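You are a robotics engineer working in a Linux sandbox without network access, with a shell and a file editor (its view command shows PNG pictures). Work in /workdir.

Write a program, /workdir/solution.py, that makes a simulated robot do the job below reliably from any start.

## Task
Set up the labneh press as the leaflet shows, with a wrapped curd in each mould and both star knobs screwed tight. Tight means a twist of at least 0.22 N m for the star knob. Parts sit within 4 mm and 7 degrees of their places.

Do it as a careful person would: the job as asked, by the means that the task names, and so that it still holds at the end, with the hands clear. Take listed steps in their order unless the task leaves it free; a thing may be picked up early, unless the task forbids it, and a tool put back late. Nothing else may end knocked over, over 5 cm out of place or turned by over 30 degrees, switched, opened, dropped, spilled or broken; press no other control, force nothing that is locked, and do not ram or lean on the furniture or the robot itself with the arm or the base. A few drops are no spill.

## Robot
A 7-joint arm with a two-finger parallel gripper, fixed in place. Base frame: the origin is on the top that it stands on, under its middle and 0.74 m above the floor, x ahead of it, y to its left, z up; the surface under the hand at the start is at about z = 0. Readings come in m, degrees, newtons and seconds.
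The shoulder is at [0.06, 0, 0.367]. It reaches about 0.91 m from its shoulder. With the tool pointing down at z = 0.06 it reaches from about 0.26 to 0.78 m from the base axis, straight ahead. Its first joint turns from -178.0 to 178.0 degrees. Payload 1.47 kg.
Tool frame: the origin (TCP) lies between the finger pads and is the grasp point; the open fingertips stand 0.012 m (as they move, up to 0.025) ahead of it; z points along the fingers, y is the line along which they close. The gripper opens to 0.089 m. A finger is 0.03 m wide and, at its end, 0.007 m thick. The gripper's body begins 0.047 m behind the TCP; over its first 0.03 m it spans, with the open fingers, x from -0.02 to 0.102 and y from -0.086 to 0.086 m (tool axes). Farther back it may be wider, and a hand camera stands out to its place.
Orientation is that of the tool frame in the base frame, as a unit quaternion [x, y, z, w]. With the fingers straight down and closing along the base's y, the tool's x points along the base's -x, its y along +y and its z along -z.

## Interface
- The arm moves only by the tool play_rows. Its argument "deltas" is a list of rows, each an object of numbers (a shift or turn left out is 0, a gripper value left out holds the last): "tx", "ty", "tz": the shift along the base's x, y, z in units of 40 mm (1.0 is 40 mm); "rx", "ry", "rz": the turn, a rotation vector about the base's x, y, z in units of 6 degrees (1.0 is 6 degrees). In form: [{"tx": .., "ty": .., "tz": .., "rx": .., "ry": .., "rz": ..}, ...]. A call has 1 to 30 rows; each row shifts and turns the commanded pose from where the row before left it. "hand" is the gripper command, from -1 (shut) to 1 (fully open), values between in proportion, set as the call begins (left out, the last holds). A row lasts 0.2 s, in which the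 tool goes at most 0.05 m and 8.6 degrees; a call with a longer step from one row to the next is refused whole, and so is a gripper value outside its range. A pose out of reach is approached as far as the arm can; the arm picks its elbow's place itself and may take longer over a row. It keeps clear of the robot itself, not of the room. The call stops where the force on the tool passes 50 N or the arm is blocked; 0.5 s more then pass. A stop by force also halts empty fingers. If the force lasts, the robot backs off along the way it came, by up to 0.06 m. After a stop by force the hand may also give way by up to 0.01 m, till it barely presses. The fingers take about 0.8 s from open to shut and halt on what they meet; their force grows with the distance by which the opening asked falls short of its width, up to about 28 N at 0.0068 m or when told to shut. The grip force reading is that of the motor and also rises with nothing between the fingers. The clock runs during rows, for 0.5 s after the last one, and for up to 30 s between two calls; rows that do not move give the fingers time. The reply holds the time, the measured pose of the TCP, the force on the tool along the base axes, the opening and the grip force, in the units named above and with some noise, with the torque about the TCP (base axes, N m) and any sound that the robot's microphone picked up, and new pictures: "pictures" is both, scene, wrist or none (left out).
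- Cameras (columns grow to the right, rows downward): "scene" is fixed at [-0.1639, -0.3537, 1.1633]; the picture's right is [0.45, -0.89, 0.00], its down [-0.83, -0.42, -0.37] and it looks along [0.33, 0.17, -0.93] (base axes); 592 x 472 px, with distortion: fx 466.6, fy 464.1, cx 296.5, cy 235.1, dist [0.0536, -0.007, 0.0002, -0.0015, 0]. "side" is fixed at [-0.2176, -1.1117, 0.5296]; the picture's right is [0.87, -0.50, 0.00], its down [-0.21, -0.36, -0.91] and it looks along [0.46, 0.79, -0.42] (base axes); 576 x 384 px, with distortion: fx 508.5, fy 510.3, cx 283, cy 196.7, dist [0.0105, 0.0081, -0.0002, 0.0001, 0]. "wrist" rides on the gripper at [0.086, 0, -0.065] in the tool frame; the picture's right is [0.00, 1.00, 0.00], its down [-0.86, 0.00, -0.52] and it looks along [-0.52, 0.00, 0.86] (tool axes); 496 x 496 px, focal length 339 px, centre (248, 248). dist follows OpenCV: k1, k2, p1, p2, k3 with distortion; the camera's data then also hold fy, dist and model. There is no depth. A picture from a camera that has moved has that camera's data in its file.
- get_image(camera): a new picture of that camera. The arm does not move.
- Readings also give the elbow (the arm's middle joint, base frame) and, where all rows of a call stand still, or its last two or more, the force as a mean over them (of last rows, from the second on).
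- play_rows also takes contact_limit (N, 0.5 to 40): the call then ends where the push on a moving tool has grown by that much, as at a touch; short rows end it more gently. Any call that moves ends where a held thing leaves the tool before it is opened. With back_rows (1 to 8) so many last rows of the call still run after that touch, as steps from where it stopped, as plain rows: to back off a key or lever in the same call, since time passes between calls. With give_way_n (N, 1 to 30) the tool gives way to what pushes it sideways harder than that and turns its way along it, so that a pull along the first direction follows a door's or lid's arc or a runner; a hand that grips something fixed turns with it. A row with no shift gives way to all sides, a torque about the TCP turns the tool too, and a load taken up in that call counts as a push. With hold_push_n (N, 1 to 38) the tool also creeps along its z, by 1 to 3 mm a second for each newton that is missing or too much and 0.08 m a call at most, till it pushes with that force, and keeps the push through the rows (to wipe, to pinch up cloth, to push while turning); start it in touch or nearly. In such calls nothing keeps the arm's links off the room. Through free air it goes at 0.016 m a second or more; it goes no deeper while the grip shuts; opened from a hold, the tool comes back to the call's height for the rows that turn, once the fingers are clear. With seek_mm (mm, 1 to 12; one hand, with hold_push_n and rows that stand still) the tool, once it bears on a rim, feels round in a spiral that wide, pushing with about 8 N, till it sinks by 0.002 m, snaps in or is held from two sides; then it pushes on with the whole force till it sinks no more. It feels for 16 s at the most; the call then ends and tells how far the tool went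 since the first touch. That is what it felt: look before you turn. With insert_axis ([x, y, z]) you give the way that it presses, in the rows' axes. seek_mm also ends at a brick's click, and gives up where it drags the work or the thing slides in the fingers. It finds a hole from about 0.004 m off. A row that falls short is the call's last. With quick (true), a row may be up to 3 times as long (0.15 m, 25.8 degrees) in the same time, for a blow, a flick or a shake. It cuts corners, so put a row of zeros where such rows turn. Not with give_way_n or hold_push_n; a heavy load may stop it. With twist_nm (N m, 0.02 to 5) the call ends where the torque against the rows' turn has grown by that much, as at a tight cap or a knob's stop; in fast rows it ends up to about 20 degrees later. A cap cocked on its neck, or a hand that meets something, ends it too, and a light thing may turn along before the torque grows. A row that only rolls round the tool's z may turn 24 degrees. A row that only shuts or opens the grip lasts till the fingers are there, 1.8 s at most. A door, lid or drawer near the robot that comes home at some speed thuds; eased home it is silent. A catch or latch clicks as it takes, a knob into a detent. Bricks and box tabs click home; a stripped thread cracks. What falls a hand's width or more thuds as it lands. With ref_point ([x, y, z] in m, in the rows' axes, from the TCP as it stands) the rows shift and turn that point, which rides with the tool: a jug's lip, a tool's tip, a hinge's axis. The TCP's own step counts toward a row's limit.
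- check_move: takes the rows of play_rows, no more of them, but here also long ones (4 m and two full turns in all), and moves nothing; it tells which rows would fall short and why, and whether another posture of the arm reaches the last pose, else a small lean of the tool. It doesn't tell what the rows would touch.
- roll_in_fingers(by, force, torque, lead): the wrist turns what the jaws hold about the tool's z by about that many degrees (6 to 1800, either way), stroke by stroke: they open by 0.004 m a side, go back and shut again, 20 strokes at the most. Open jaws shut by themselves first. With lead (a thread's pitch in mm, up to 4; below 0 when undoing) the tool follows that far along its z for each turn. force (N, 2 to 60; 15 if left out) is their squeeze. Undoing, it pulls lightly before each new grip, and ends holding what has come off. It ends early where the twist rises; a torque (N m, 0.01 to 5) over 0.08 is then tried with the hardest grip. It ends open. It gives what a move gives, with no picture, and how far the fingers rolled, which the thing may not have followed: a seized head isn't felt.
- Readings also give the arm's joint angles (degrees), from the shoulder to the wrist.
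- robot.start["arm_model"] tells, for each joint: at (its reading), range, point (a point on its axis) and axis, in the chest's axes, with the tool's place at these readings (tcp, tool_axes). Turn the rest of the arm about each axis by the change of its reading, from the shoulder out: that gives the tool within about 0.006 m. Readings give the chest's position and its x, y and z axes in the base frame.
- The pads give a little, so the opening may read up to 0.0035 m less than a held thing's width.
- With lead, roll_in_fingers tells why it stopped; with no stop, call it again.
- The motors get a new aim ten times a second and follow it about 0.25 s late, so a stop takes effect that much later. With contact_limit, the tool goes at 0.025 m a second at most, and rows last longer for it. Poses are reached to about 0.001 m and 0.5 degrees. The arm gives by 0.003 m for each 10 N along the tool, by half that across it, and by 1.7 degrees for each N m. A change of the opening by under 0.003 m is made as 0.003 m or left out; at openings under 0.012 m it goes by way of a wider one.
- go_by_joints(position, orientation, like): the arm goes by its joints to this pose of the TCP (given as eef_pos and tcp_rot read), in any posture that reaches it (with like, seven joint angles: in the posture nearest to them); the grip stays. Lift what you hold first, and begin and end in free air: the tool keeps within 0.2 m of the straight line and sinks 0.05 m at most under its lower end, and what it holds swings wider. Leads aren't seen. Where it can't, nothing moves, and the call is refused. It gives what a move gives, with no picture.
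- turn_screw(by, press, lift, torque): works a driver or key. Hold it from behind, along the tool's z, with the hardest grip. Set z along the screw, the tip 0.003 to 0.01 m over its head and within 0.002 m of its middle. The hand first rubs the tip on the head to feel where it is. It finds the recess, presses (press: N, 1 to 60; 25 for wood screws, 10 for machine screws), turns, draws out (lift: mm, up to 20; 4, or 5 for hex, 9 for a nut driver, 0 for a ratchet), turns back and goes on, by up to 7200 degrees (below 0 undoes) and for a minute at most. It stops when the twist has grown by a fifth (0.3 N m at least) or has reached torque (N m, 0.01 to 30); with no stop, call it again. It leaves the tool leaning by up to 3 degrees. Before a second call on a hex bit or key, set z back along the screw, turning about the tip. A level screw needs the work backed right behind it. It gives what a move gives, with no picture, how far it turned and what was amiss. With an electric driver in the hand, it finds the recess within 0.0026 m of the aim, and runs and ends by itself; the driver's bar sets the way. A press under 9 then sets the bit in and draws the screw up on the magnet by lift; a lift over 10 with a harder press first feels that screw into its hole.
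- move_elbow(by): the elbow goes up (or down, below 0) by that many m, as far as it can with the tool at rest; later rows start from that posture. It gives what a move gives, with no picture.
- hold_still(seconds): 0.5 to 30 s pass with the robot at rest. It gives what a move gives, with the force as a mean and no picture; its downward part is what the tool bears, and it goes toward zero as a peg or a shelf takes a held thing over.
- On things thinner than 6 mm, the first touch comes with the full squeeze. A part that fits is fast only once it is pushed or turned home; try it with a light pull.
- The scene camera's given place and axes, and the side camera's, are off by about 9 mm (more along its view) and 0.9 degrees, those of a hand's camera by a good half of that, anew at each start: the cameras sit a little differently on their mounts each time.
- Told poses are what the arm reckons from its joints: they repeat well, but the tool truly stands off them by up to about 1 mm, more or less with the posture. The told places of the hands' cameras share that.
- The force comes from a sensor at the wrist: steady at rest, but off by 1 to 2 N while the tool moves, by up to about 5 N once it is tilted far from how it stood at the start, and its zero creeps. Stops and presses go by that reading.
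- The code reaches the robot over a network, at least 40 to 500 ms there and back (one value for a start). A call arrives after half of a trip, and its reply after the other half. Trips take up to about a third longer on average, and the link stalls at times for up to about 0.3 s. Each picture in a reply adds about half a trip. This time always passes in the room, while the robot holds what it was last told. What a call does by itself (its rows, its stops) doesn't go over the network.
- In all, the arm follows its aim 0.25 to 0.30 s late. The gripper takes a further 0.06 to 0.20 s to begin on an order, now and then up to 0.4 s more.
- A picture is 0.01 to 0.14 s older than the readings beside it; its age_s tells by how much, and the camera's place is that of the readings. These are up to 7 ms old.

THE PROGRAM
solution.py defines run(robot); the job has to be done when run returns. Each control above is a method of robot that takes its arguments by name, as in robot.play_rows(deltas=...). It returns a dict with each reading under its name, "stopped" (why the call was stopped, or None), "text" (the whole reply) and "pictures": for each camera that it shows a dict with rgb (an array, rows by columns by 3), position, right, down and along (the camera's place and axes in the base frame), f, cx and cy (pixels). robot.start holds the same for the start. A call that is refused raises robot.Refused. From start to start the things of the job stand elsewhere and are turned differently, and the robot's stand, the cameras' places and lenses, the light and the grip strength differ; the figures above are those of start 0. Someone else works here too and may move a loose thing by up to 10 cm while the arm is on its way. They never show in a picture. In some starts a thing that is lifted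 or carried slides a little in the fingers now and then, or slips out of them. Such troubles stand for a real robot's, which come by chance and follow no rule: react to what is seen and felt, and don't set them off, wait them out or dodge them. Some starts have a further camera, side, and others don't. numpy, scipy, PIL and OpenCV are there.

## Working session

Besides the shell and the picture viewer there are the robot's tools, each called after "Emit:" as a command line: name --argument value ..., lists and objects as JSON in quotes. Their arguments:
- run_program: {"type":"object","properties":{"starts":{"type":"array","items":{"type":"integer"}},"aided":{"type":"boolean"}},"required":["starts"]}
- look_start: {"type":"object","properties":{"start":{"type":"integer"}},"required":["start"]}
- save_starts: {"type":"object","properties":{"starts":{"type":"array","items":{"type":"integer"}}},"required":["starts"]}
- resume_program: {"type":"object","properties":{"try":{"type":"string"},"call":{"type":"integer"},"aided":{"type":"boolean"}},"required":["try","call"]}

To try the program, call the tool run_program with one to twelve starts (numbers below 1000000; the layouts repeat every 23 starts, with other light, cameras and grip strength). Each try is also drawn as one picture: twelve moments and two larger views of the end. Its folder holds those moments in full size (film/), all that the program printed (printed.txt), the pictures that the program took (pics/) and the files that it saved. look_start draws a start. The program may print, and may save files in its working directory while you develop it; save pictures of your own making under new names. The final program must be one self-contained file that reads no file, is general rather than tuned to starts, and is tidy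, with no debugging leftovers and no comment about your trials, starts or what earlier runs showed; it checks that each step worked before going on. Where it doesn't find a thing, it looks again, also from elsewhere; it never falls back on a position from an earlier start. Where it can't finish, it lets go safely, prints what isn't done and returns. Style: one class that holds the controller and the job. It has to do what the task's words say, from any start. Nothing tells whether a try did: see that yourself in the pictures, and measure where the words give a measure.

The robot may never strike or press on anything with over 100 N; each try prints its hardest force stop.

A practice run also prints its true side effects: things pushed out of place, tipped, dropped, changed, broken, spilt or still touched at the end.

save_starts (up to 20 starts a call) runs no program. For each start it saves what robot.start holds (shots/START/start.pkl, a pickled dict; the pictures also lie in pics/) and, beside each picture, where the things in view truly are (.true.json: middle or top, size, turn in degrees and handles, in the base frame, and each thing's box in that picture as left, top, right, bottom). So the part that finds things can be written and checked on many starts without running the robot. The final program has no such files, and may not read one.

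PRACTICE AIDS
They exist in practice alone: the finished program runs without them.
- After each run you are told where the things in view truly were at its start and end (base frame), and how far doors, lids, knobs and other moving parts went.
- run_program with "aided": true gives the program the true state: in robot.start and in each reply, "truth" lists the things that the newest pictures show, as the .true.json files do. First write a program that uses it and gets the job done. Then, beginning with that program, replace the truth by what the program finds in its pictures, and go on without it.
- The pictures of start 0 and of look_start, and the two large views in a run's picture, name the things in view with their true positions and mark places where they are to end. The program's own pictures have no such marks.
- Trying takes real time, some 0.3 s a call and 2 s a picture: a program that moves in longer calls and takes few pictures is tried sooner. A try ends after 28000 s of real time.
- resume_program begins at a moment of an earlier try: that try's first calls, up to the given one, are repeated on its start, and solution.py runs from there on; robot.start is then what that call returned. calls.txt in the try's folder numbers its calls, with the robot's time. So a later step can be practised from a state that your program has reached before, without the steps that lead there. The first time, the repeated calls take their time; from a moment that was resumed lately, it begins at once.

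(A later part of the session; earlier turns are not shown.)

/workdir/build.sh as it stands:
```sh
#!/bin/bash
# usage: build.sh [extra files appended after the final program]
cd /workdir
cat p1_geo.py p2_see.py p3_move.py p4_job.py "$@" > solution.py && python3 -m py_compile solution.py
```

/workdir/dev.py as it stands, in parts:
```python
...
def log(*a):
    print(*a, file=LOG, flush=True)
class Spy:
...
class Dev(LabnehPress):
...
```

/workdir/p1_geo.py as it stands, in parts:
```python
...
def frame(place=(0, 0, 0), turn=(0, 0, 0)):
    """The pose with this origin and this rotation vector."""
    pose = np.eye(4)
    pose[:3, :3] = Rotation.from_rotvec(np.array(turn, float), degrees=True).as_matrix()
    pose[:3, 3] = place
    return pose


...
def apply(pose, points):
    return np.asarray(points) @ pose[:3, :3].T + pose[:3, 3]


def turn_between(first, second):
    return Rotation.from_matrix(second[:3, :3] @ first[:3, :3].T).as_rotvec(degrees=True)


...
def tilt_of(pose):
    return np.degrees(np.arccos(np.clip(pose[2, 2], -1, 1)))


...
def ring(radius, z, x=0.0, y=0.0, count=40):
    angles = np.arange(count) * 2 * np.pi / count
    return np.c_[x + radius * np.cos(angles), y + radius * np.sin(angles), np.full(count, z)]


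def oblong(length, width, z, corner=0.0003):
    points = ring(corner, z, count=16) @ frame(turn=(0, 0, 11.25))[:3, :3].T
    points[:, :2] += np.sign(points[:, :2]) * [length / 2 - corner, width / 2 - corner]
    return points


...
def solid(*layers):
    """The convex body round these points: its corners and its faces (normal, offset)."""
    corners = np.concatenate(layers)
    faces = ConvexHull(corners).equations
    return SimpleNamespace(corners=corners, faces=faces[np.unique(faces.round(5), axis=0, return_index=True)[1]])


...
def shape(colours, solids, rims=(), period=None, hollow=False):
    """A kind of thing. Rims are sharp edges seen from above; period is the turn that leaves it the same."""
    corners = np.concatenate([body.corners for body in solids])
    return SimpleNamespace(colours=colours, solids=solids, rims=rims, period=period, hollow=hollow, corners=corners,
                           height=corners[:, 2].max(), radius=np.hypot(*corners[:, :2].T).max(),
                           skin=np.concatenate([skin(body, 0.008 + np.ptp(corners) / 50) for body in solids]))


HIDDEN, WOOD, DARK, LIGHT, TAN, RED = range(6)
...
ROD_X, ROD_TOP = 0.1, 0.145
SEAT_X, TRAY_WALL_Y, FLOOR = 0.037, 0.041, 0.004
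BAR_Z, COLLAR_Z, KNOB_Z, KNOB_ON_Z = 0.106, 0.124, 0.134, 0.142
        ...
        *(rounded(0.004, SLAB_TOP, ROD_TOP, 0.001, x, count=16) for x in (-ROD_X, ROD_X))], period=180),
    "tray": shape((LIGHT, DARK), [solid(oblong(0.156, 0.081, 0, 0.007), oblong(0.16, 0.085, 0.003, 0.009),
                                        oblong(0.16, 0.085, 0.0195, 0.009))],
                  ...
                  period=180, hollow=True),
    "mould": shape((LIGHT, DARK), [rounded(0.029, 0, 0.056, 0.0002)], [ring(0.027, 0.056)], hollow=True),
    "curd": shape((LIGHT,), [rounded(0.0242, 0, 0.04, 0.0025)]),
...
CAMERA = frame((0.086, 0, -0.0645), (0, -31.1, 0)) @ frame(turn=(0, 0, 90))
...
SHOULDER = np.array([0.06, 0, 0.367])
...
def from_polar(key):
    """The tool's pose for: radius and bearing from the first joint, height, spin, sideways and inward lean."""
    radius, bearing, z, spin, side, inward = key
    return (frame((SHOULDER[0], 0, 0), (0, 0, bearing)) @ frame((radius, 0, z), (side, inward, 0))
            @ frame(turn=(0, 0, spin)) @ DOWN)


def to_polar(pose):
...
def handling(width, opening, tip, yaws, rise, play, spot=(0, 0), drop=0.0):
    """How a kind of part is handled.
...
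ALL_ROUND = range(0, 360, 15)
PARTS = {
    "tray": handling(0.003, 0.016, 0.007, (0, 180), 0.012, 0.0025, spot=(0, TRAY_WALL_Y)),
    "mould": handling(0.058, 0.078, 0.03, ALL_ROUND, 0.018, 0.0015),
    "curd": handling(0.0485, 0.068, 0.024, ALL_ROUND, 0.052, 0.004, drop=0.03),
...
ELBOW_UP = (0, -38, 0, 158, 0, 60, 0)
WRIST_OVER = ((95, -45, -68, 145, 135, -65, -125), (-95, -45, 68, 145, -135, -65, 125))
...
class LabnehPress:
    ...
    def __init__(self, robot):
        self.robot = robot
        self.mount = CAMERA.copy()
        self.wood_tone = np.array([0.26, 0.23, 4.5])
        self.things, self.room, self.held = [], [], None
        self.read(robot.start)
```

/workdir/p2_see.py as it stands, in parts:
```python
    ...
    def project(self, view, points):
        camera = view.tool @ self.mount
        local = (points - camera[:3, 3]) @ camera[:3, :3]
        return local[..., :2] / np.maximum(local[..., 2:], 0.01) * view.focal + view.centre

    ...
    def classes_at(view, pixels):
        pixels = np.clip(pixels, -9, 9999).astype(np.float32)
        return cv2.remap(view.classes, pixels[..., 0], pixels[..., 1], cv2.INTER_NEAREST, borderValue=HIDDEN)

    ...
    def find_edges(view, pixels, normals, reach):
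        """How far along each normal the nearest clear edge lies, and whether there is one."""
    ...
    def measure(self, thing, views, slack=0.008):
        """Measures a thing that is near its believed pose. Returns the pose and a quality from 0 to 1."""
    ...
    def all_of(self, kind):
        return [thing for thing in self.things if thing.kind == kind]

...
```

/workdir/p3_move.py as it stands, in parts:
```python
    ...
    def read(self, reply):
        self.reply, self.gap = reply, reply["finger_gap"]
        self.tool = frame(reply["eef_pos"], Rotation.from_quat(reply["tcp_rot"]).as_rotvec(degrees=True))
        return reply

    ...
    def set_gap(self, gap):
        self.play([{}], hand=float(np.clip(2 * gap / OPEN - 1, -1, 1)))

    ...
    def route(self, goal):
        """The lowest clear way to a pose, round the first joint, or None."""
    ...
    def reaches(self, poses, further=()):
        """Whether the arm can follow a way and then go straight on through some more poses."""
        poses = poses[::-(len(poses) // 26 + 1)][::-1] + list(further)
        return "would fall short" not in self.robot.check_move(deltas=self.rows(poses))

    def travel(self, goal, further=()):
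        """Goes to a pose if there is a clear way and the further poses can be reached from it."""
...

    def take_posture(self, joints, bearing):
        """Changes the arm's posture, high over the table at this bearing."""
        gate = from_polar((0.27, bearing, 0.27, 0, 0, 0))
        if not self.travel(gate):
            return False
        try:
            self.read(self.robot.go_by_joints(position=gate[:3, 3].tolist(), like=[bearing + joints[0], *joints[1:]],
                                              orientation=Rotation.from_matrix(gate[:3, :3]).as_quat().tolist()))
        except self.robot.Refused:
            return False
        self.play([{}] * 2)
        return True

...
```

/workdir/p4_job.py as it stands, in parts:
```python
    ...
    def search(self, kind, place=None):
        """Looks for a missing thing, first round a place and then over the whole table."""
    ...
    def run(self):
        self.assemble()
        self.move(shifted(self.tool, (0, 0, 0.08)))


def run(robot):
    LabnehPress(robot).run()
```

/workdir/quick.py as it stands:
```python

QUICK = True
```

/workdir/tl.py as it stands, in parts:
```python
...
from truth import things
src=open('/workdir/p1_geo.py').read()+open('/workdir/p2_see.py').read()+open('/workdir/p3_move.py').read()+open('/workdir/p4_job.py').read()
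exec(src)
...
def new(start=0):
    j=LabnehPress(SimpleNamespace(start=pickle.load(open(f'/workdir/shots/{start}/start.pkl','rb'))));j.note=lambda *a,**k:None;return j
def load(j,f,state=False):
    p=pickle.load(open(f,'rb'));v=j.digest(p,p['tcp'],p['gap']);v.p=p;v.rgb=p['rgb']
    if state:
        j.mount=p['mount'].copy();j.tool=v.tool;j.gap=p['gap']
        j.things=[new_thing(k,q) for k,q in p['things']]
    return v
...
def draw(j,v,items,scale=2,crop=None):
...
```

```bash
cd /workdir && python3 -c "
import pickle;print(pickle.load(open('shots/0/start.pkl','rb'))['arm_model'])"; grep -B16 "does not sit" runs/016_start0/log.txt | sed -E "s/\{'joints allow[^}]*\}//" | cut -c1-170; grep -A30 "^Traceback" runs/016_start3/log.txt | grep -v "~~\|\^\^" | tail -14; sed -n '/#121 /,/#131 /p' runs/016_start5/log.txt | sed -E "s/\{'joints allow[^}]*\}//" | cut -c1-150
```

```text
{'at': [-96.28, -52.75, 72.3, 130.2, 50.8, 78.1, 131.63], 'range': [[-175.0, 175.0], [-116.0, 118.0], [-175.0, 175.0], [-3.0, 181.0], [-175.0, 175.0], [-95.0, 178.0], [-175.0, 175.0]], 'point': [[0.06, 0.0, 0.0], [0.06, 0.0, 0.0], [0.0855, 0.2318, 0.1774], [0.1342, 0.2168, 0.1901], [0.4089, -0.0008, 0.1675], [0.4089, -0.0008, 0.1675], [0.4596, -0.0575, 0.0706]], 'axis': [[0.0, 0.0, 1.0], [0.994, -0.1094, 0.0], [0.0871, 0.7913, 0.6052], [0.3652, 0.5399, -0.7584], [0.6518, -0.73, -0.2058], [0.7459, 0.666, 0.0], [0.0003, -0.0003, -1.0]], 'slides': [False, False, False, False, False, False, False], 'tcp': [0.4596, -0.0575, -0.0792], 'tool_axes': [[-1.0, -0.0023, -0.0003], [-0.0023, 1.0, -0.0003], [0.0003, -0.0003, -1.0]]}
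  #153 t296 play4  [0.091, -0.4021, 0.1004] F [-0.3, -0.1, -0.6] g 0.0581 27.5 q [-28, 27, -52, 140, 44, 31, -60] 
   aim error [-0.35 -0.3  -0.54]
  #154 t298 play4  [0.0911, -0.4021, 0.1011] F [-0.3, 0.1, -0.5] g 0.0581 27.7 q [-28, 27, -52, 140, 44, 31, -60] 
   aim error [-0.25 -0.3   0.16]
  #155 t300 play14 {'contact_limit': 5} [0.0913, -0.4015, 0.0817] F [-0.5, 0.9, -0.2] g 0.0581 27.4 q [-32, 30, -48, 139, 48, 29, -63] {'stopped': 'stopped in row 9: the 
   contact True [-0.05  0.3   2.76]
  #156 t301 play7 {'contact_limit': 5} [0.091, -0.4015, 0.0817] F [-0.3, 1.1, 0.7] g 0.0581 27.6 q [-33, 29, -47, 139, 49, 28, -64] {'stopped': 'stopped in row 2: the for
   contact True [-0.35  0.3   2.76]
  #157 t310 play3 {'hold_push_n': 6, 'seek_mm': 4, 'insert_axis': [0, 0, -1]} [0.0905, -0.3978, 0.0793] F [-0.3, -0.9, 0.4] g 0.0581 28.0 q [-33, 29, -46, 140, 48, 27, -6
   seek [-0.85  4.    0.36]
  #158 t312 play1 {'hand': 0.5752808988764044} [0.0905, -0.3978, 0.0793] F [-0.3, 0.2, -0.2] g 0.0701 0.1 q [-33, 29, -46, 140, 48, 27, -64] 
  #159 t314 play6  [0.0906, -0.3975, 0.127] F [-0.2, 0.0, -0.1] g 0.0701 0.0 q [-22, 21, -60, 142, 35, 32, -55] 
  #160 t314 play1 {'pictures': 'wrist'} [0.0906, -0.3975, 0.127] F [-0.2, 0.0, -0.1] g 0.0701 0.1 q [-22, 21, -60, 142, 35, 32, -55] 
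view 37
placed mould [ 0.0898 -0.399   0.028 ] yaw -56.7 tilt 0.0 q 0.83 err [-0.2 -1.   0. ] true tilt 0 yaw -54.0
   placed change [-1.66  3.11 -0.  ]
TROUBLE the mould does not sit in its place
    return super().install(*a)
  File "solution.py", line 1012, in install
    self.seat(host, place)
  File "solution.py", line 953, in seat
    on_host = np.linalg.inv(host.pose) @ self.carry(goals, part.rise - part.drop)
  File "solution.py", line 901, in carry
    return self.travel_to_one(options, f"the place for the {thing.kind}")[2]
  File "solution.py", line 686, in travel_to_one
    if self.travel(*option[:2]):
  File "solution.py", line 657, in travel
    stopped = self.follow(poses)
  File "solution.py", line 587, in follow
    stopped = self.play(self.rows(poses[first:first + 27]) + [{}] * 3, **options)["stopped"]
  File "solution.py", line 576, in play
  #121 t277 play24  [0.0291, -0.2799, 0.1175] F [0.0, 0.3, 0.1] g 0.0581 27.1 q [-21, -94, -90, 159, -92, 94, -5] 
  #122 t279 play1 {'pictures': 'wrist'} [0.029, -0.28, 0.1175] F [0.0, 0.3, 0.1] g 0.0581 27.6 q [-21, -94, -90, 159, -92, 94, -5] 
view 29
   supports 0.87 0.87 [-0.1 -0.   0. ]
held mould [ 0.0288 -0.2797  0.0657] yaw -37.1 tilt 0.3 q 0.87 err [-1.1  0.2 -0.3] true tilt 0 yaw 76.0
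   slide [-0.06 -0.    0.04] [ 0.   -0.02  0.  ]
host tray [ 0.066  -0.2845  0.0241] yaw 172.7 tilt 0.0 q 0.61 err [ 0.   0.5 -0.2] true tilt 0 yaw 173.0
   host change [0.2  0.13 0.64]
  #123 t281 play4  [0.0296, -0.2794, 0.1015] F [0.1, 0.3, 0.1] g 0.0581 27.8 q [-21, -93, -94, 159, -95, 91, -5] 
   aim error [ 0.33  0.44 -0.37]
  #124 t282 play4  [0.0288, -0.28, 0.1026] F [0.1, 0.2, 0.1] g 0.0581 27.4 q [-21, -93, -94, 159, -95, 92, -5] 
   aim error [-0.47 -0.16  0.73]
  #125 t284 play4  [0.0296, -0.2796, 0.1024] F [-0.1, 0.1, 0.1] g 0.0581 27.7 q [-21, -93, -94, 159, -95, 92, -4] 
   aim error [0.33 0.24 0.53]
  #126 t287 play14 {'contact_limit': 5} [0.029, -0.2802, 0.0824] F [-0.7, 0.4, 0.2] g 0.0581 27.9 q [-21, -93, -99, 159, -99, 90, -5] {'stopped': 'sto
   contact True [-0.27 -0.36  2.53]
  #127 t288 play7 {'contact_limit': 5} [0.0291, -0.28, 0.0823] F [-0.9, 0.5, 0.3] g 0.0581 27.8 q [-21, -93, -99, 159, -99, 90, -5] {'stopped': 'stopp
   contact True [-0.17 -0.16  2.43]
  #128 t306 play3 {'hold_push_n': 6, 'seek_mm': 4, 'insert_axis': [0, 0, -1]} [0.0254, -0.2784, 0.08] F [2.7, -3.5, 4.5] g 0.0581 27.3 q [-22, -89, -1
   seek [-3.87  1.44  0.13]
  #129 t308 play1 {'hand': 0.5752808988764044} [0.0254, -0.2782, 0.08] F [0.2, -0.1, 0.0] g 0.0699 0.0 q [-22, -89, -100, 159, -99, 85, -10] 
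  #130 t310 play6  [0.0247, -0.2766, 0.1259] F [-0.1, 0.0, -0.2] g 0.0699 0.1 q [-23, -89, -89, 160, -88, 89, -10] 
  #131 t311 play1 {'pictures': 'wrist'} [0.0248, -0.2766, 0.1259] F [-0.1, 0.2, -0.1] g 0.0699 0.2 q [-23, -89, -89, 160, -88, 89, -10] 
```

```bash
cd /workdir && cat > a.py <<'E'
from tl import *
import re
ims=[]
for s in (0,2,4,5,6,7):
    j=new(s);f=sorted(glob.glob(f'runs/016_start{s}/o*_hover_tray.jpg'))[-1];n=re.search(r'o(\d+)_',f).group(1)
    v=load(j,f'runs/016_start{s}/v{n}.pkl',True);t=j.all_of('tray')[0];t.pose,q=j.measure(t,[v]);print(s,q,t.pose[:3,3])
    ims.append(draw(j,v,[t],2,crop=760)[130:630])
cv2.imwrite('/tmp/m.png',np.vstack([np.hstack(ims[k:k+2]) for k in (0,2,4)]))
E
python3 a.py
```

```text
0 0.6547504652425165 [0.382  0.0259 0.    ]
2 0.5196253281383879 [ 0.4447 -0.2307  0.    ]
4 0.5304906156441056 [ 0.5174 -0.1468  0.    ]
5 0.5179164724994068 [ 0.3357 -0.1028  0.    ]
6 0.5805887119354036 [0.188  0.2742 0.    ]
7 0.610853003929622 [0.4532 0.2987 0.    ]
```

View /tmp/m.png

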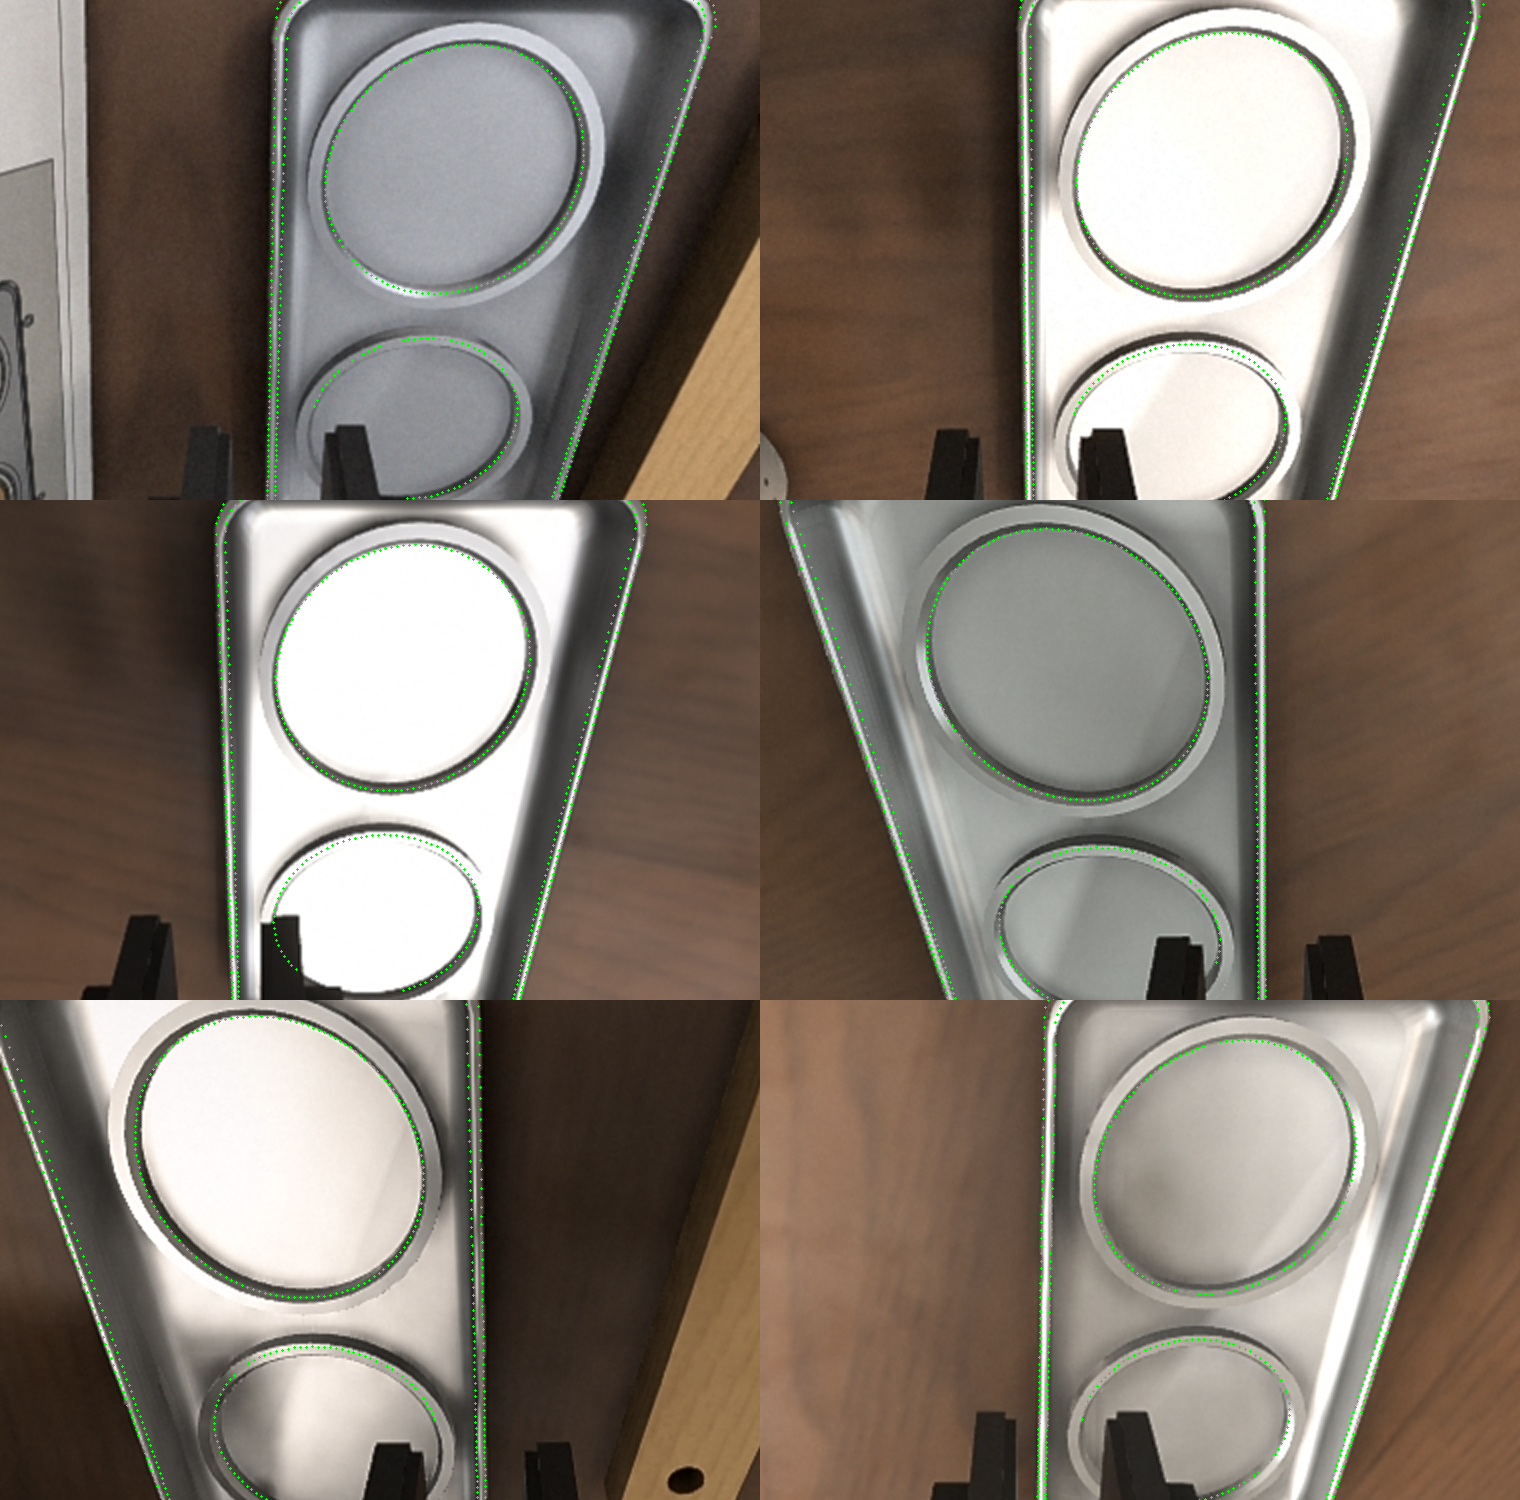

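```bash
cd /workdir && cat > a.py <<'E'
from tl import *
import re
D=[]
for s in range(8):
    j=new(s)
    for pat in ('hover_tray','placed_tray','held_tray'):
        f=sorted(glob.glob(f'runs/016_start{s}/o*_{pat}.jpg'))[-1 if pat!='held_tray' else 0];n=re.search(r'o(\d+)_',f).group(1)
        v=load(j,f'runs/016_start{s}/v{n}.pkl',True);t=j.all_of('tray')[0];t.pose,q=j.measure(t,[v],.002);D.append((v,t.pose,j.mount.copy()))
def strength(loop,cl):
    out=[]
    for v,p,m in D:
        j.mount=m;P=apply(p,loop);px=j.project(v,P);tan=np.roll(px,-1,0)-np.roll(px,1,0);n=tan[:,::-1]*[1,-1]/np.linalg.norm(tan,axis=1)[:,None]
        ok=j.classes_at(v,px[None])[0]!=HIDDEN
        g=lambda q:np.stack([map_coordinates(v.image[...,k],[q[:,1],q[:,0]],order=1) for k in range(3)],1)
        d=np.linalg.norm(g(px+.7*n)-g(px-.7*n),axis=1)[ok];out.append((d/(d+20)))
    return np.concatenate(out).mean()
R=[]
for x in (.037,.0375,.038,.0385):
  for r in np.arange(.029,.036,.00025):
    for z in np.arange(.002,.009,.0005):
        R.append((strength(ring(r,z,x,count=60),0)+strength(ring(r,z,-x,count=60),0),x,r,z))
R.sort(reverse=True)
seen=[]
for a in R:
    if all(abs(a[2]-b[2])>.0008 or abs(a[3]-b[3])>.0012 for b in seen):
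        seen.append(a);print(np.round(a,5))
        if len(seen)>5:break
def dense(L,W,z,c):
    o=oblong(L,W,z,c);o=np.r_[o,o[:1]];run=np.r_[0,np.cumsum(np.linalg.norm(np.diff(o,axis=0),axis=1))];m=np.linspace(0,run[-1],120,endpoint=False)
    return np.stack([np.interp(m,run,o[:,k]) for k in range(3)],1)
R=[]
for d in np.arange(-.008,.003,.00025):
    for z in np.arange(.016,.0215,.0005):
        R.append((strength(dense(.16+2*d,.085+2*d,z,max(.009+d,.002)),0),d,z))
R.sort(reverse=True);seen=[]
for a in R:
    if all(abs(a[1]-b[1])>.0006 or abs(a[2]-b[2])>.0016 for b in seen):
        seen.append(a);print(np.round(a,5))
        if len(seen)>5:break
E
python3 a.py
```

```text
[1.243  0.0375 0.0297 0.0045]
[1.1821 0.037  0.0315 0.008 ]
[1.1465 0.038  0.0295 0.008 ]
[1.1346 0.037  0.03   0.0065]
[1.1102 0.038  0.029  0.006 ]
[1.0617 0.037  0.0302 0.003 ]
[ 0.7351 -0.0015  0.0205]
[0.7097 0.     0.0195]
[ 0.7027 -0.0008  0.0205]
[ 0.6712 -0.0008  0.0185]
[0.6448 0.     0.0175]
[ 0.6138 -0.0022  0.021 ]
```

```bash
cd /workdir && cat > a.py <<'E'
from tl import *
import re
from scipy.optimize import least_squares
D=[]
for s in range(8):
    j=new(s)
    for pat in ('hover_tray','placed_tray','held_tray'):
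        f=sorted(glob.glob(f'runs/016_start{s}/o*_{pat}.jpg'))[-1 if pat!='held_tray' else 0];n=re.search(r'o(\d+)_',f).group(1)
        v=load(j,f'runs/016_start{s}/v{n}.pkl',True);t=j.all_of('tray')[0];t.pose,q=j.measure(t,[v],.002)
        if q>.3 and tilt_of(t.pose)<1: D.append([v,t.pose,j.mount.copy()])
print(len(D))
def dense(L,W,z,c):
    o=oblong(L,W,z,c);a=[]
    for p,q in zip(o,np.roll(o,-1,0)):
        n=max(1,int(round(np.linalg.norm(oblong(.16,.085,0,.009)[len(a) and 0]*0+q-p)/.006))) if 0 else 1
    o=np.r_[o,o[:1]];run=np.r_[0,np.cumsum(np.linalg.norm(np.diff(o,axis=0),axis=1))];m=np.linspace(0,run[-1],100,endpoint=False)
    return np.stack([np.interp(m,run,o[:,k]) for k in range(3)],1)
def loops(g):
    x,r1,z1,r2,z2,r3,L,W,z,c,t,zi=g/1000
    return [ring(r,zz,s*x,count=50) for r,zz in ((r1,z1),(r2,z2),(r3,z2)) for s in (1,-1)]+[dense(L,W,z,c),dense(L-2*t,W-2*t,zi,c-t)]
for x0 in (37,38,38.5):
  g=np.array([x0,29.6,4,31.5,8,34,160,85,19.5,9,1.6,20.]);P=np.zeros((len(D),3))
  def pix(g,P):
    Ls=np.concatenate(loops(g));out=[]
    for (v,p,m),d in zip(D,P):
        j.mount=m;out.append(j.project(v,apply(p@frame((d[0]/1000,d[1]/1000,0),(0,0,d[2])),Ls)))
    return np.array(out)
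  for it,reach in enumerate((3,2,2,1.5,1.5,1.5)):
    px=pix(g,P);sizes=[len(l) for l in loops(g)];N=[];O=[];F=[]
    for (v,p,m),q in zip(D,px):
        n=np.concatenate([(np.roll(a,-1,0)-np.roll(a,1,0))[:,::-1]*[1,-1] for a in np.split(q,np.cumsum(sizes)[:-1])]);n/=np.linalg.norm(n,axis=1)[:,None]
        o,f=j.find_edges(v,q,n,reach);N.append(n);O.append(o);F.append(f&(j.classes_at(v,q[None])[0]!=HIDDEN))
    N,O,F=map(np.array,(N,O,F))
    res=lambda u:(((pix(u[:12],u[12:].reshape(-1,3))-px)*N).sum(2)-O)[F]
    r=least_squares(res,np.r_[g,P.ravel()],loss='cauchy',f_scale=.5,max_nfev=4);g=r.x[:12];P=r.x[12:].reshape(-1,3)
  e=np.full(F.shape,9.);e[F]=abs(r.fun)
  print(g.round(2),[round((a<.7).mean(),2) for a in np.split(e,np.cumsum(sizes)[:-1],axis=1)])
E
time python3 a.py
```

```text
24
[ 36.28  29.51   5.16  30.88   9.88  34.01 156.73  84.43  20.75   9.36   1.4   20.92] [np.float64(0.38), np.float64(0.42), np.float64(0.59), np.float64(0.6), np.float64(0.51), np.float64(0.51), np.float64(0.47), np.float64(0.52)]
[ 37.85  29.66   5.    30.83  10.07  33.94 159.91  84.86  20.45  10.3    1.56  20.77] [np.float64(0.52), np.float64(0.54), np.float64(0.7), np.float64(0.72), np.float64(0.69), np.float64(0.68), np.float64(0.48), np.float64(0.57)]
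[ 37.87  29.65   4.99  30.84  10.04  33.95 159.96  84.87  20.48  11.27   1.54  20.77] [np.float64(0.52), np.float64(0.54), np.float64(0.7), np.float64(0.72), np.float64(0.69), np.float64(0.68), np.float64(0.46), np.float64(0.58)]
real	0m23.215s
user	0m34.331s
sys	0m0.454s
```

```bash
cd /workdir && python3 - <<'E'
s=open('p1_geo.py').read()
s=s.replace("SEAT_X, TRAY_WALL_Y, FLOOR = 0.037, 0.041, 0.004","SEAT_X, TRAY_WALL_Y, FLOOR = 0.038, 0.0415, 0.004")
old=s[s.index('    "tray": shape('):s.index('    "mould": shape(')]
new='''    "tray": shape((LIGHT, DARK), [solid(oblong(0.156, 0.081, 0, 0.008), oblong(0.16, 0.085, 0.003, 0.01),
                                        oblong(0.16, 0.085, 0.02, 0.01))],
                  [oblong(0.1568, 0.0818, 0.0206, 0.0085),
                   *(ring(radius, 0.01, x) for radius in (0.0308, 0.034) for x in (-SEAT_X, SEAT_X))],
                  period=180, hollow=True),
'''
s=s.replace(old,new)
s=s.replace('handling(0.003, 0.016, 0.007, (0, 180)','handling(0.003, 0.016, 0.0105, (0, 180)')
s=s.replace('handling(0.058, 0.078, 0.03, ALL_ROUND, 0.018, 0.0015)','handling(0.058, 0.078, 0.03, ALL_ROUND, 0.018, 0.0035)')
s=s.replace("        self.mount = CAMERA.copy()\n","        self.arm = SimpleNamespace(**{name: np.array(value) for name, value in robot.start[\"arm_model\"].items()})\n        self.mount = CAMERA.copy()\n")
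open('p1_geo.py','w').write(s)
s=open('p3_move.py').read()
s=s.replace('''    def take_posture(''','''    def tool_at(self, joints):
        """The tool's pose at these joint angles."""
        arm, pose = self.arm, frame(SHOULDER * [0, 0, 1])
        for point, axis, change in zip(arm.point, arm.axis, joints - arm.at):
            pose = pose @ frame(point, axis * change) @ frame(-point)
        return pose @ frame(arm.tcp, Rotation.from_matrix(arm.tool_axes.T).as_rotvec(degrees=True))

    def take_posture(''')
open('p3_move.py','w').write(s)
E
cat > a.py <<'E'
from tl import *
from scipy.optimize import least_squares
j=new(2)
print(j.tool_at(np.array([0,-93,-57,152,-61,107,58.]))[:3,3])
def ik(goal,q0,fix):
    def res(q):
        p=j.tool_at(q);return np.r_[(p-goal)[:3,3]*1000,turn_between(p,goal),[q[k]-v for k,v in fix.items()]]
    r=least_squares(res,np.array(q0,float));return r.x.round(0),round(r.cost,3)
for r,z in ((.3,.3),(.27,.27),(.25,.3),(.184,.2),(.184,.165),(.15,.165)):
  g=from_polar((r,0,z,0,0,0));print(r,z,ik(g,ELBOW_UP,{2:0}))
  for q5 in (120,135,150,165):
    print('   ',ik(g,WRIST_OVER[0],{4:q5}))
q0=ik(from_polar((.27,0,.27,0,0,0)),ELBOW_UP,{2:0})[0];q1=ik(from_polar((.27,0,.27,0,0,0)),WRIST_OVER[0],{4:150})[0]
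for a in np.linspace(0,1,9): print(to_polar(j.tool_at(q0+(q1-q0)*a)).round(2))
E
python3 a.py
```

```text
[ 0.0973 -0.2668  0.2728]
0.3 0.3 (array([ -0., -33.,  -0., 151.,  -0.,  62.,  -0.]), np.float64(0.0))
    (array([ 114.,  -72.,  -65.,  132.,  120.,  -95., -108.]), np.float64(0.0))
    (array([ 103.,  -46.,  -72.,  129.,  135.,  -75., -127.]), np.float64(0.0))
    (array([  96.,  -28.,  -76.,  126.,  150.,  -65., -145.]), np.float64(0.0))
    (array([  87.,  -13.,  -77.,  124.,  165.,  -60., -162.]), np.float64(0.0))
0.27 0.27 (array([ -0., -38.,   0., 159.,  -0.,  58.,  -0.]), np.float64(0.0))
    (array([ 109.,  -72.,  -66.,  142.,  120.,  -90., -105.]), np.float64(0.0))
    (array([  98.,  -45.,  -69.,  138.,  135.,  -69., -125.]), np.float64(0.0))
    (array([  88.,  -27.,  -70.,  135.,  150.,  -59., -143.]), np.float64(0.0))
    (array([  72.,  -14.,  -64.,  133.,  165.,  -54., -162.]), np.float64(0.0))
0.25 0.3 (array([ -0., -45.,  -0., 158.,  -0.,  67.,  -0.]), np.float64(0.0))
    (array([ 119.,  -90.,  -55.,  145.,  120., -109.,  -90.]), np.float64(0.0))
    (array([  97.,  -52.,  -61.,  139.,  135.,  -78., -119.]), np.float64(0.0))
    (array([  81.,  -32.,  -59.,  136.,  150.,  -65., -140.]), np.float64(0.0))
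    (array([  57.,  -18.,  -46.,  134.,  165.,  -59., -160.]), np.float64(0.0))
0.184 0.2 (array([ -0., -59.,   0., 181.,  -0.,  58.,  -0.]), np.float64(0.0))
    (array([ 97., -66., -65., 164., 120., -74., -98.]), np.float64(0.0))
    (array([  83.,  -41.,  -60.,  160.,  135.,  -54., -119.]), np.float64(0.0))
    (array([  67.,  -27.,  -52.,  157.,  150.,  -45., -139.]), np.float64(0.0))
    (array([  43.,  -17.,  -35.,  155.,  165.,  -40., -159.]), np.float64(0.0))
0.184 0.165 (array([ -0., -50.,   0., 184.,   0.,  46.,  -0.]), np.float64(0.0))
    (array([  94.,  -50.,  -71.,  164.,  120.,  -56., -104.]), np.float64(0.0))
    (array([  85.,  -31.,  -66.,  161.,  135.,  -42., -121.]), np.float64(0.0))
    (array([  73.,  -20.,  -60.,  158.,  150.,  -35., -140.]), np.float64(0.0))
    (array([  52.,  -11.,  -46.,  156.,  165.,  -32., -160.]), np.float64(0.0))
0.15 0.165 (array([ -0., -73.,  -0., 191.,   0.,  62.,  -0.]), np.float64(0.0))
    (array([ 91., -56., -65., 172., 120., -60., -97.]), np.float64(0.0))
    (array([  78.,  -36.,  -56.,  168.,  135.,  -44., -117.]), np.float64(0.0))
    (array([  61.,  -24.,  -46.,  165.,  150.,  -36., -137.]), np.float64(0.0))
    (array([  37.,  -17.,  -29.,  163.,  165.,  -32., -158.]), np.float64(0.0))
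[ 0.27  0.03  0.27 -0.03  0.   -1.  ]
[  0.35  10.55   0.33  -1.34  15.78 -20.27]
[  0.42  11.5    0.39   0.33  24.23 -38.91]
[  0.46   7.51   0.42   0.1   26.45 -52.38]
[  0.48   1.91   0.42  -2.8   22.08 -58.02]
[  0.47  -2.94   0.38  -5.6   13.69 -54.  ]
[  0.43  -5.66   0.32  -5.57   5.45 -41.09]
[  0.36  -5.26   0.28  -2.84   0.01 -22.05]
[ 0.27  0.11  0.27 -0.17 -0.24  0.26]
```

```bash
cd /workdir && cat > exp.py <<'E'
def run(robot):
    j = Dev(Spy(robot)); r = j.robot
    def bend(joints, step=50):
        start = np.array(j.reply["joint angles"]); count = int(abs(joints - start).max() / step) + 1
        for share in np.arange(1, count + 1) / count:
            like = start + (joints - start) * share; pose = j.tool_at(like)
            try:
                j.read(r.go_by_joints(position=pose[:3, 3].tolist(), like=like.tolist(), orientation=Rotation.from_matrix(pose[:3, :3]).as_quat().tolist()))
            except r.Refused as e:
                log('REFUSED', like.round(), e)
    try:
        j.set_gap(.036)
        j.travel(from_polar((0.38, to_polar(j.tool)[1], 0.36, 0, 0, 0)))
        az = -92
        j.travel(from_polar((.27, az, .27, 0, 0, 0)))
        bend(np.array([az, -38, 0, 158, 0, 60, 0.]))
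        for sign in (1, -1):
            q = np.array([90, -32, -70, 136, 145, -62, -137.]) * [sign, 1, sign, 1, sign, 1, sign]
            a = az if sign > 0 else -70
            q[0] += a
            bend(q)
            for spin in (0, 60, -60, -90, 90):
                for rr in (.184, .16):
                    j.reaches(j.route(from_polar((rr, a, .22, spin, 0, 0))), [from_polar((rr, a, .15, spin, 0, 0))]) and log('ok', spin, rr)
            j.travel(from_polar((.184, a, .22, -40 * sign, 0, 0)))
            j.travel(from_polar((.27, a, .27, 0, 0, 0)))
            bend(np.array([az, -38, 0, 158, 0, 60, 0.]))
        j.read(r.move_elbow(by=-.28)); log(j.reply['elbow'], j.reply['text'][:200])
        j.read(r.move_elbow(by=.4)); log(j.reply['elbow'], j.reply['text'][:200])
        j.read(r.move_elbow(by=-.28)); log(j.reply['elbow'])
        j.travel(from_polar((.55, -40, .3, 0, 0, 0)))
        j.read(r.move_elbow(by=.4)); log(j.reply['elbow'])
        j.read(r.move_elbow(by=-.2)); log(j.reply['elbow'])
        j.travel(from_polar((.27, az, .27, 0, 0, 0)))
        bend(np.array([az, -38, 0, 158, 0, 60, 0.]))
    except Exception:
        log(traceback.format_exc())
E
./build.sh quick.py dev.py exp.py
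```

```text
(no output)
```

Emit:
run_program --starts '[2]' --aided true

```text
start 2: the program ran to its end; ended at 66 s after 57 calls; force stops 0; side effects: none; picture: runs/017_start2/film.png
truly, at the start (base frame, m): press base middle [0.126, -0.252, 0.072], turned -43.0 degrees; whey tray middle [0.444, -0.229, 0.01], turned 172.0 degrees; press bar middle [0.35, 0.325, 0.009], turned 64.0 degrees; cheese mould middle [0.157, 0.265, 0.028], turned -116.0 degrees; wrapped curd middle [0.289, -0.533, 0.02], turned -95.0 degrees; wooden plunger middle [0.317, -0.013, 0.017], turned 165.0 degrees; thrust collar middle [0.182, -0.456, 0.005], turned -60.0 degrees; cheese mould middle [0.411, -0.081, 0.028], turned -36.0 degrees; wrapped curd middle [0.433, -0.514, 0.02], turned -179.0 degrees; wooden plunger middle [0.401, 0.102, 0.017], turned -55.0 degrees; thrust collar middle [0.425, -0.401, 0.005], turned -83.0 degrees; star knob middle [0.435, -0.62, 0.011], turned -114.0 degrees; star knob middle [0.256, -0.455, 0.011], turned -152.0 degrees; slate board middle [0.35, -0.415, 0.004], turned -90.0 degrees
truly, at the end (base frame, m): press base middle [0.126, -0.252, 0.072], turned -43.0 degrees; whey tray middle [0.444, -0.229, 0.01], turned 172.0 degrees; press bar middle [0.35, 0.325, 0.009], turned 64.0 degrees; cheese mould middle [0.157, 0.265, 0.028], turned -116.0 degrees; wrapped curd middle [0.289, -0.533, 0.02], turned -95.0 degrees; wooden plunger middle [0.317, -0.013, 0.017], turned 165.0 degrees; thrust collar middle [0.182, -0.456, 0.005], turned -60.0 degrees; cheese mould middle [0.411, -0.081, 0.028], turned -36.0 degrees; wrapped curd middle [0.433, -0.514, 0.02], turned -179.0 degrees; wooden plunger middle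 [0.401, 0.102, 0.017], turned -55.0 degrees; thrust collar middle [0.425, -0.401, 0.005], turned -83.0 degrees; star knob middle [0.435, -0.62, 0.011], turned -114.0 degrees; star knob middle [0.256, -0.455, 0.011], turned -152.0 degrees; slate board middle [0.35, -0.415, 0.004], turned -90.0 degrees
```

```bash
cd /workdir && sed -E "s/\{'joints allow[^}]*\}//; s/F \[[^]]*\] g [0-9.]+ [0-9.]+//; s/\{'position.*'like': \[[^]]*\], 'orientation': \[[^]]*\]\}//" runs/017_start2/log.txt | cut -c1-190
```

```text
  #1 t1 play1 {'hand': -0.1910112359550562} [0.2682, -0.343, 0.2898]  q [-63, -10, 4, 135, 1, 56, 120] 
  #3 t6 play21  [0.2574, -0.3249, 0.36]  q [-47, -19, -10, 130, -3, 68, 3] 
  #5 t10 play11  [0.0507, -0.2698, 0.27]  q [-88, -38, -4, 159, -3, 59, 2] 
  #6 t10 go_b0  [0.0509, -0.2721, 0.2791]  q [-91, -38, -1, 158, -1, 60, 0] 
REFUSED [-61. -36. -24. 151.  48.  19. -45.] it found no way there; nothing moved
  #8 t14 go_b0  [0.0139, -0.4655, 0.3749]  q [-31, -34, -47, 144, 94, -22, -88] 
  #9 t16 go_b0  [0.0438, -0.2659, 0.2692]  q [-1, -34, -70, 137, 143, -63, -134] 
ok 0 0.184
ok 0 0.16
ok 60 0.184
ok 60 0.16
ok -60 0.184
ok -60 0.16
ok -90 0.184
ok -90 0.16
  #18 check row 13, 14, 15 (row 13: joint 6, 7 at its end (1 is at the shoulder); short by 0.002 m and 3.0 degrees; another posture of the arm reaches the last pose)
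  #19 check row 13, 14, 15, 16 (row 13: joint 6, 7 at its end (1 is at the shoulder); short by 0.002 m and 3.0 degrees; another posture of the arm reaches the last pose)
  #21 t20 play11  [0.053, -0.1844, 0.2198]  q [-24, -31, -50, 155, 149, -50, -97] 
  #23 t23 play11  [0.051, -0.2694, 0.2703]  q [1, -35, -70, 136, 143, -63, -135] 
  #24 t24 go_b0  [0.0228, -0.4669, 0.3838]  q [-30, -36, -47, 143, 97, -22, -91] 
REFUSED [-61. -37. -23. 151.  48.  19. -45.] it found no way there; nothing moved
  #26 t27 go_b0  [0.0501, -0.2712, 0.2792]  q [-90, -38, -2, 158, -1, 60, 1] 
  #27 t29 go_b0  [0.0263, -0.4463, 0.4322]  q [-113, -36, 22, 150, -50, 20, 47] 
  #28 t31 go_b0  [0.1936, -0.4468, 0.3758]  q [-135, -33, 45, 143, -100, -20, 94] 
  #29 t32 go_b0  [0.1578, -0.2481, 0.269]  q [-160, -33, 70, 136, -144, -62, 136] 
ok 0 0.184
ok 0 0.16
ok 60 0.184
ok 60 0.16
ok -60 0.184
  #35 check row 12, 13 (row 12: the arm would meet the robot's body; short by 0.022 m and 0.0 degrees; another posture of the arm reaches the last pose)
  #36 check row 12, 13, 14, 15, 16, 17 (row 12: joint 1, 7 at its end (1 is at the shoulder); short by 0.002 m and 4.0 degrees; another posture of the arm reaches the last pose)
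  #37 check row 12, 13, 14, 15, 16, 17, 18 (row 12: joint 1, 7 at its end (1 is at the shoulder); short by 0.002 m and 4.0 degrees; another posture of the arm reaches the last pose)
ok 90 0.184
ok 90 0.16
  #41 t36 play11  [0.1236, -0.1733, 0.2201]  q [-137, -30, 50, 155, -150, -50, 98] 
  #43 t39 play11  [0.1513, -0.253, 0.27]  q [-161, -33, 70, 136, -145, -62, 137] 
  #44 t41 go_b0  [0.1861, -0.4508, 0.3793]  q [-137, -33, 46, 143, -98, -20, 91] 
  #45 t43 go_b0  [0.0217, -0.4469, 0.4336]  q [-114, -36, 22, 150, -50, 20, 46] 
  #46 t44 go_b0  [0.0513, -0.2715, 0.2791]  q [-91, -38, -1, 158, -1, 60, 1] 
  #47 t46 move0 {'by': -0.28} [0.0504, -0.2723, 0.2787]  q [-175, -91, 56, 151, 60, 107, -58] {'out of reach': 'row 1'}
[0.3559, -0.0158, 0.3899] clock: 46.5
eef_pos: [0.0504, -0.2723, 0.2787]
tcp_rot: [-0.695, 0.719, 0.002, -0.001]
force: [-0.3, 0.5, 0.0]
torque: [-0.07, -0.04, 0.0]
finger_gap: 0.036
grip_force: 0.1
joint angles: [-174.6, -91.
  #48 t48 move0 {'by': 0.4} [0.0507, -0.2722, 0.2792]  q [-107, -39, 14, 158, 10, 61, -9] {'out of reach': 'row 1'}
[0.115, 0.1349, 0.6271] clock: 48.5
eef_pos: [0.0507, -0.2722, 0.2792]
tcp_rot: [-0.694, 0.72, 0.001, 0.0]
force: [-0.4, 0.1, 0.1]
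torque: [-0.01, -0.06, 0.0]
finger_gap: 0.036
grip_force: 0.1
joint angles: [-107.2, -39.1, 1
  #49 t50 move0 {'by': -0.28} [0.0504, -0.2725, 0.2786]  q [-174, -91, 56, 151, 60, 106, -58] {'out of reach': 'row 1'}
[0.3559, -0.015, 0.3919]
  #51 t55 play20  [0.4823, -0.3532, 0.3014]  q [-162, -71, 80, 94, 70, 98, -40] 
  #52 t57 move0 {'by': 0.4} [0.4824, -0.353, 0.3019]  q [-174, -26, 125, 99, 23, 67, -16] {'out of reach': 'row 1'}
[0.2193, -0.0259, 0.6171]
  #53 t58 move0 {'by': -0.2} [0.483, -0.3524, 0.3016]  q [-165, -84, 69, 94, 82, 110, -42] 
[0.352, 0.026, 0.417]
  #55 t63 play20  [0.0497, -0.2704, 0.2688]  q [-161, -73, 56, 154, 53, 88, -48] 
  #56 t65 go_b0  [0.0592, -0.2557, 0.3214]  q [-130, -57, 31, 156, 29, 76, -27] 
  #57 t66 go_b0  [0.0509, -0.2716, 0.279]  q [-91, -38, -1, 158, 0, 60, 1] 
```

```bash
cd /workdir && grep -n "^host\|^placed\|^knob\|TROUBLE\|====" runs/016_start1/log.txt | sed -E 's/ +/ /g; s/tilt 0.0//' | cut -c1-140 | tail -42
```

```text
97:placed tray [ 0.1876 -0.199 0.024 ] yaw -95.9  q 0.52 err [ 0.6 0. -0.3] true tilt 0 yaw 84.0
99:==== install mould state 66
123:host tray [ 0.1883 -0.1986 0.0253] yaw -95.7  q 0.73 err [1.3 0.4 1. ] true tilt 0 yaw 84.0
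135:placed mould [ 0.1921 -0.1614 0.0293] yaw -50.7  q 0.88 err [1.1 0.6 1.3] true tilt 0 yaw 70.0
137:==== install mould state 89
157:host tray [ 0.1876 -0.1992 0.0248] yaw -95.6  q 0.69 err [ 0.6 -0.2 0.6] true tilt 0 yaw 84.0
167:placed mould [ 0.1836 -0.2351 0.0288] yaw -50.6  q 0.86 err [0.6 0.9 0.8] true tilt 0 yaw -129.0
169:==== install curd state 106
189:host mould [ 0.1923 -0.1606 0.0295] yaw -50.7  q 0.74 err [0.3 0.4 1.5] true tilt 0 yaw 70.0
203:placed curd [ 0.194 -0.1608 0.0335] yaw -50.7  q 0.64 err [ 1. -0.8 0.5] true tilt 0 yaw -118.0
205:==== install curd state 125
252:TROUBLE lifting the curd: stopped in row 7: the held thing left the tool; the commanded pose is now the measured one
286:host mould [ 0.1841 -0.2355 0.029 ] yaw -50.6  q 0.87 err [1.1 0.5 1. ] true tilt 0 yaw -129.0
296:placed curd [ 0.1853 -0.2357 0.033 ] yaw -65.6  q 0.66 err [ 1.3 0.3 -0. ] true tilt 0 yaw -122.0
298:==== install plunger state 190
318:host mould [ 0.1925 -0.1605 0.0296] yaw -50.7  q 0.81 err [0.5 0.5 1.6] true tilt 0 yaw 70.0
328:placed plunger [ 0.1935 -0.1607 0.0736] yaw -50.7  q 0.73 err [0.5 0.3 1.6] true tilt 0 yaw 140.0
330:==== install plunger state 207
378:TROUBLE the place for the plunger is out of reach
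410:host mould [ 0.184 -0.2357 0.0291] yaw -50.6  q 0.80 err [1. 0.3 1.1] true tilt 0 yaw -129.0
420:placed plunger [ 0.1851 -0.235 0.0731] yaw -65.6  q 0.68 err [1.1 1. 1.1] true tilt 0 yaw 124.0
422:==== install bar state 275
435:TROUBLE the bar is not in the fingers
469:host base [ 0.1877 -0.1989 0.0002] yaw 84.0  q 1.00 err [0.7 0.1 0.7] true tilt 0 yaw -96.0
491:placed bar [ 0.188 -0.1988 0.1062] yaw -95.5  q 0.88 err [1. 0.2 0.2] true tilt 0 yaw 84.0
493:==== install collar state 320
507:TROUBLE lifting the collar: stopped in row 5: the held thing left the tool; the commanded pose is now the measured one
541:host base [ 0.1869 -0.1982 0.0002] yaw 84.0  q 0.95 err [-0.1 0.8 0.7] true tilt 0 yaw -96.0
553:placed collar [ 0.1763 -0.2968 0.1242] yaw -66.0  q 0.70 err [0.3 1.2 0.2] true tilt 0 yaw -113.0
555:==== install collar state 361
575:host base [ 0.1883 -0.1984 0.0003] yaw 84.0  q 0.89 err [1.3 0.6 0.8] true tilt 0 yaw -96.0
587:placed collar [ 0.1984 -0.0981 0.1243] yaw -36.0  q 0.65 err [0.4 0.9 0.3] true tilt 0 yaw 178.0
589:==== install knob state 379
604:TROUBLE the place for the knob is out of reach
618:TROUBLE the knob is out of reach
676:host base [ 0.1872 -0.1984 0.0003] yaw 84.1  q 0.97 err [0.2 0.6 0.8] true tilt 0 yaw -96.0
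686:placed knob [ 0.177 -0.2985 0.1423] yaw -6.0  q 0.53 err [1. 0.5 1.3] true tilt 0 yaw 24.0
694:knob knob [ 0.1754 -0.2988 0.1415] yaw -25.7  q 0.73 err [-0.6 0.2 1.5] true tilt 0 yaw -176.0
695:==== install knob state 460
716:host base [ 0.1885 -0.1985 0.0003] yaw 84.0  q 0.86 err [1.5 0.5 0.8] true tilt 0 yaw -96.0
728:placed knob [ 0.1986 -0.0982 0.1423] yaw 74.6  q 0.48 err [0.6 1.8 0.3] true tilt 0 yaw 45.0
736:knob knob [ 0.1986 -0.1006 0.1424] yaw 69.2  q 0.74 err [ 0.6 -0.6 0.4] true tilt 0 yaw -86.0
```

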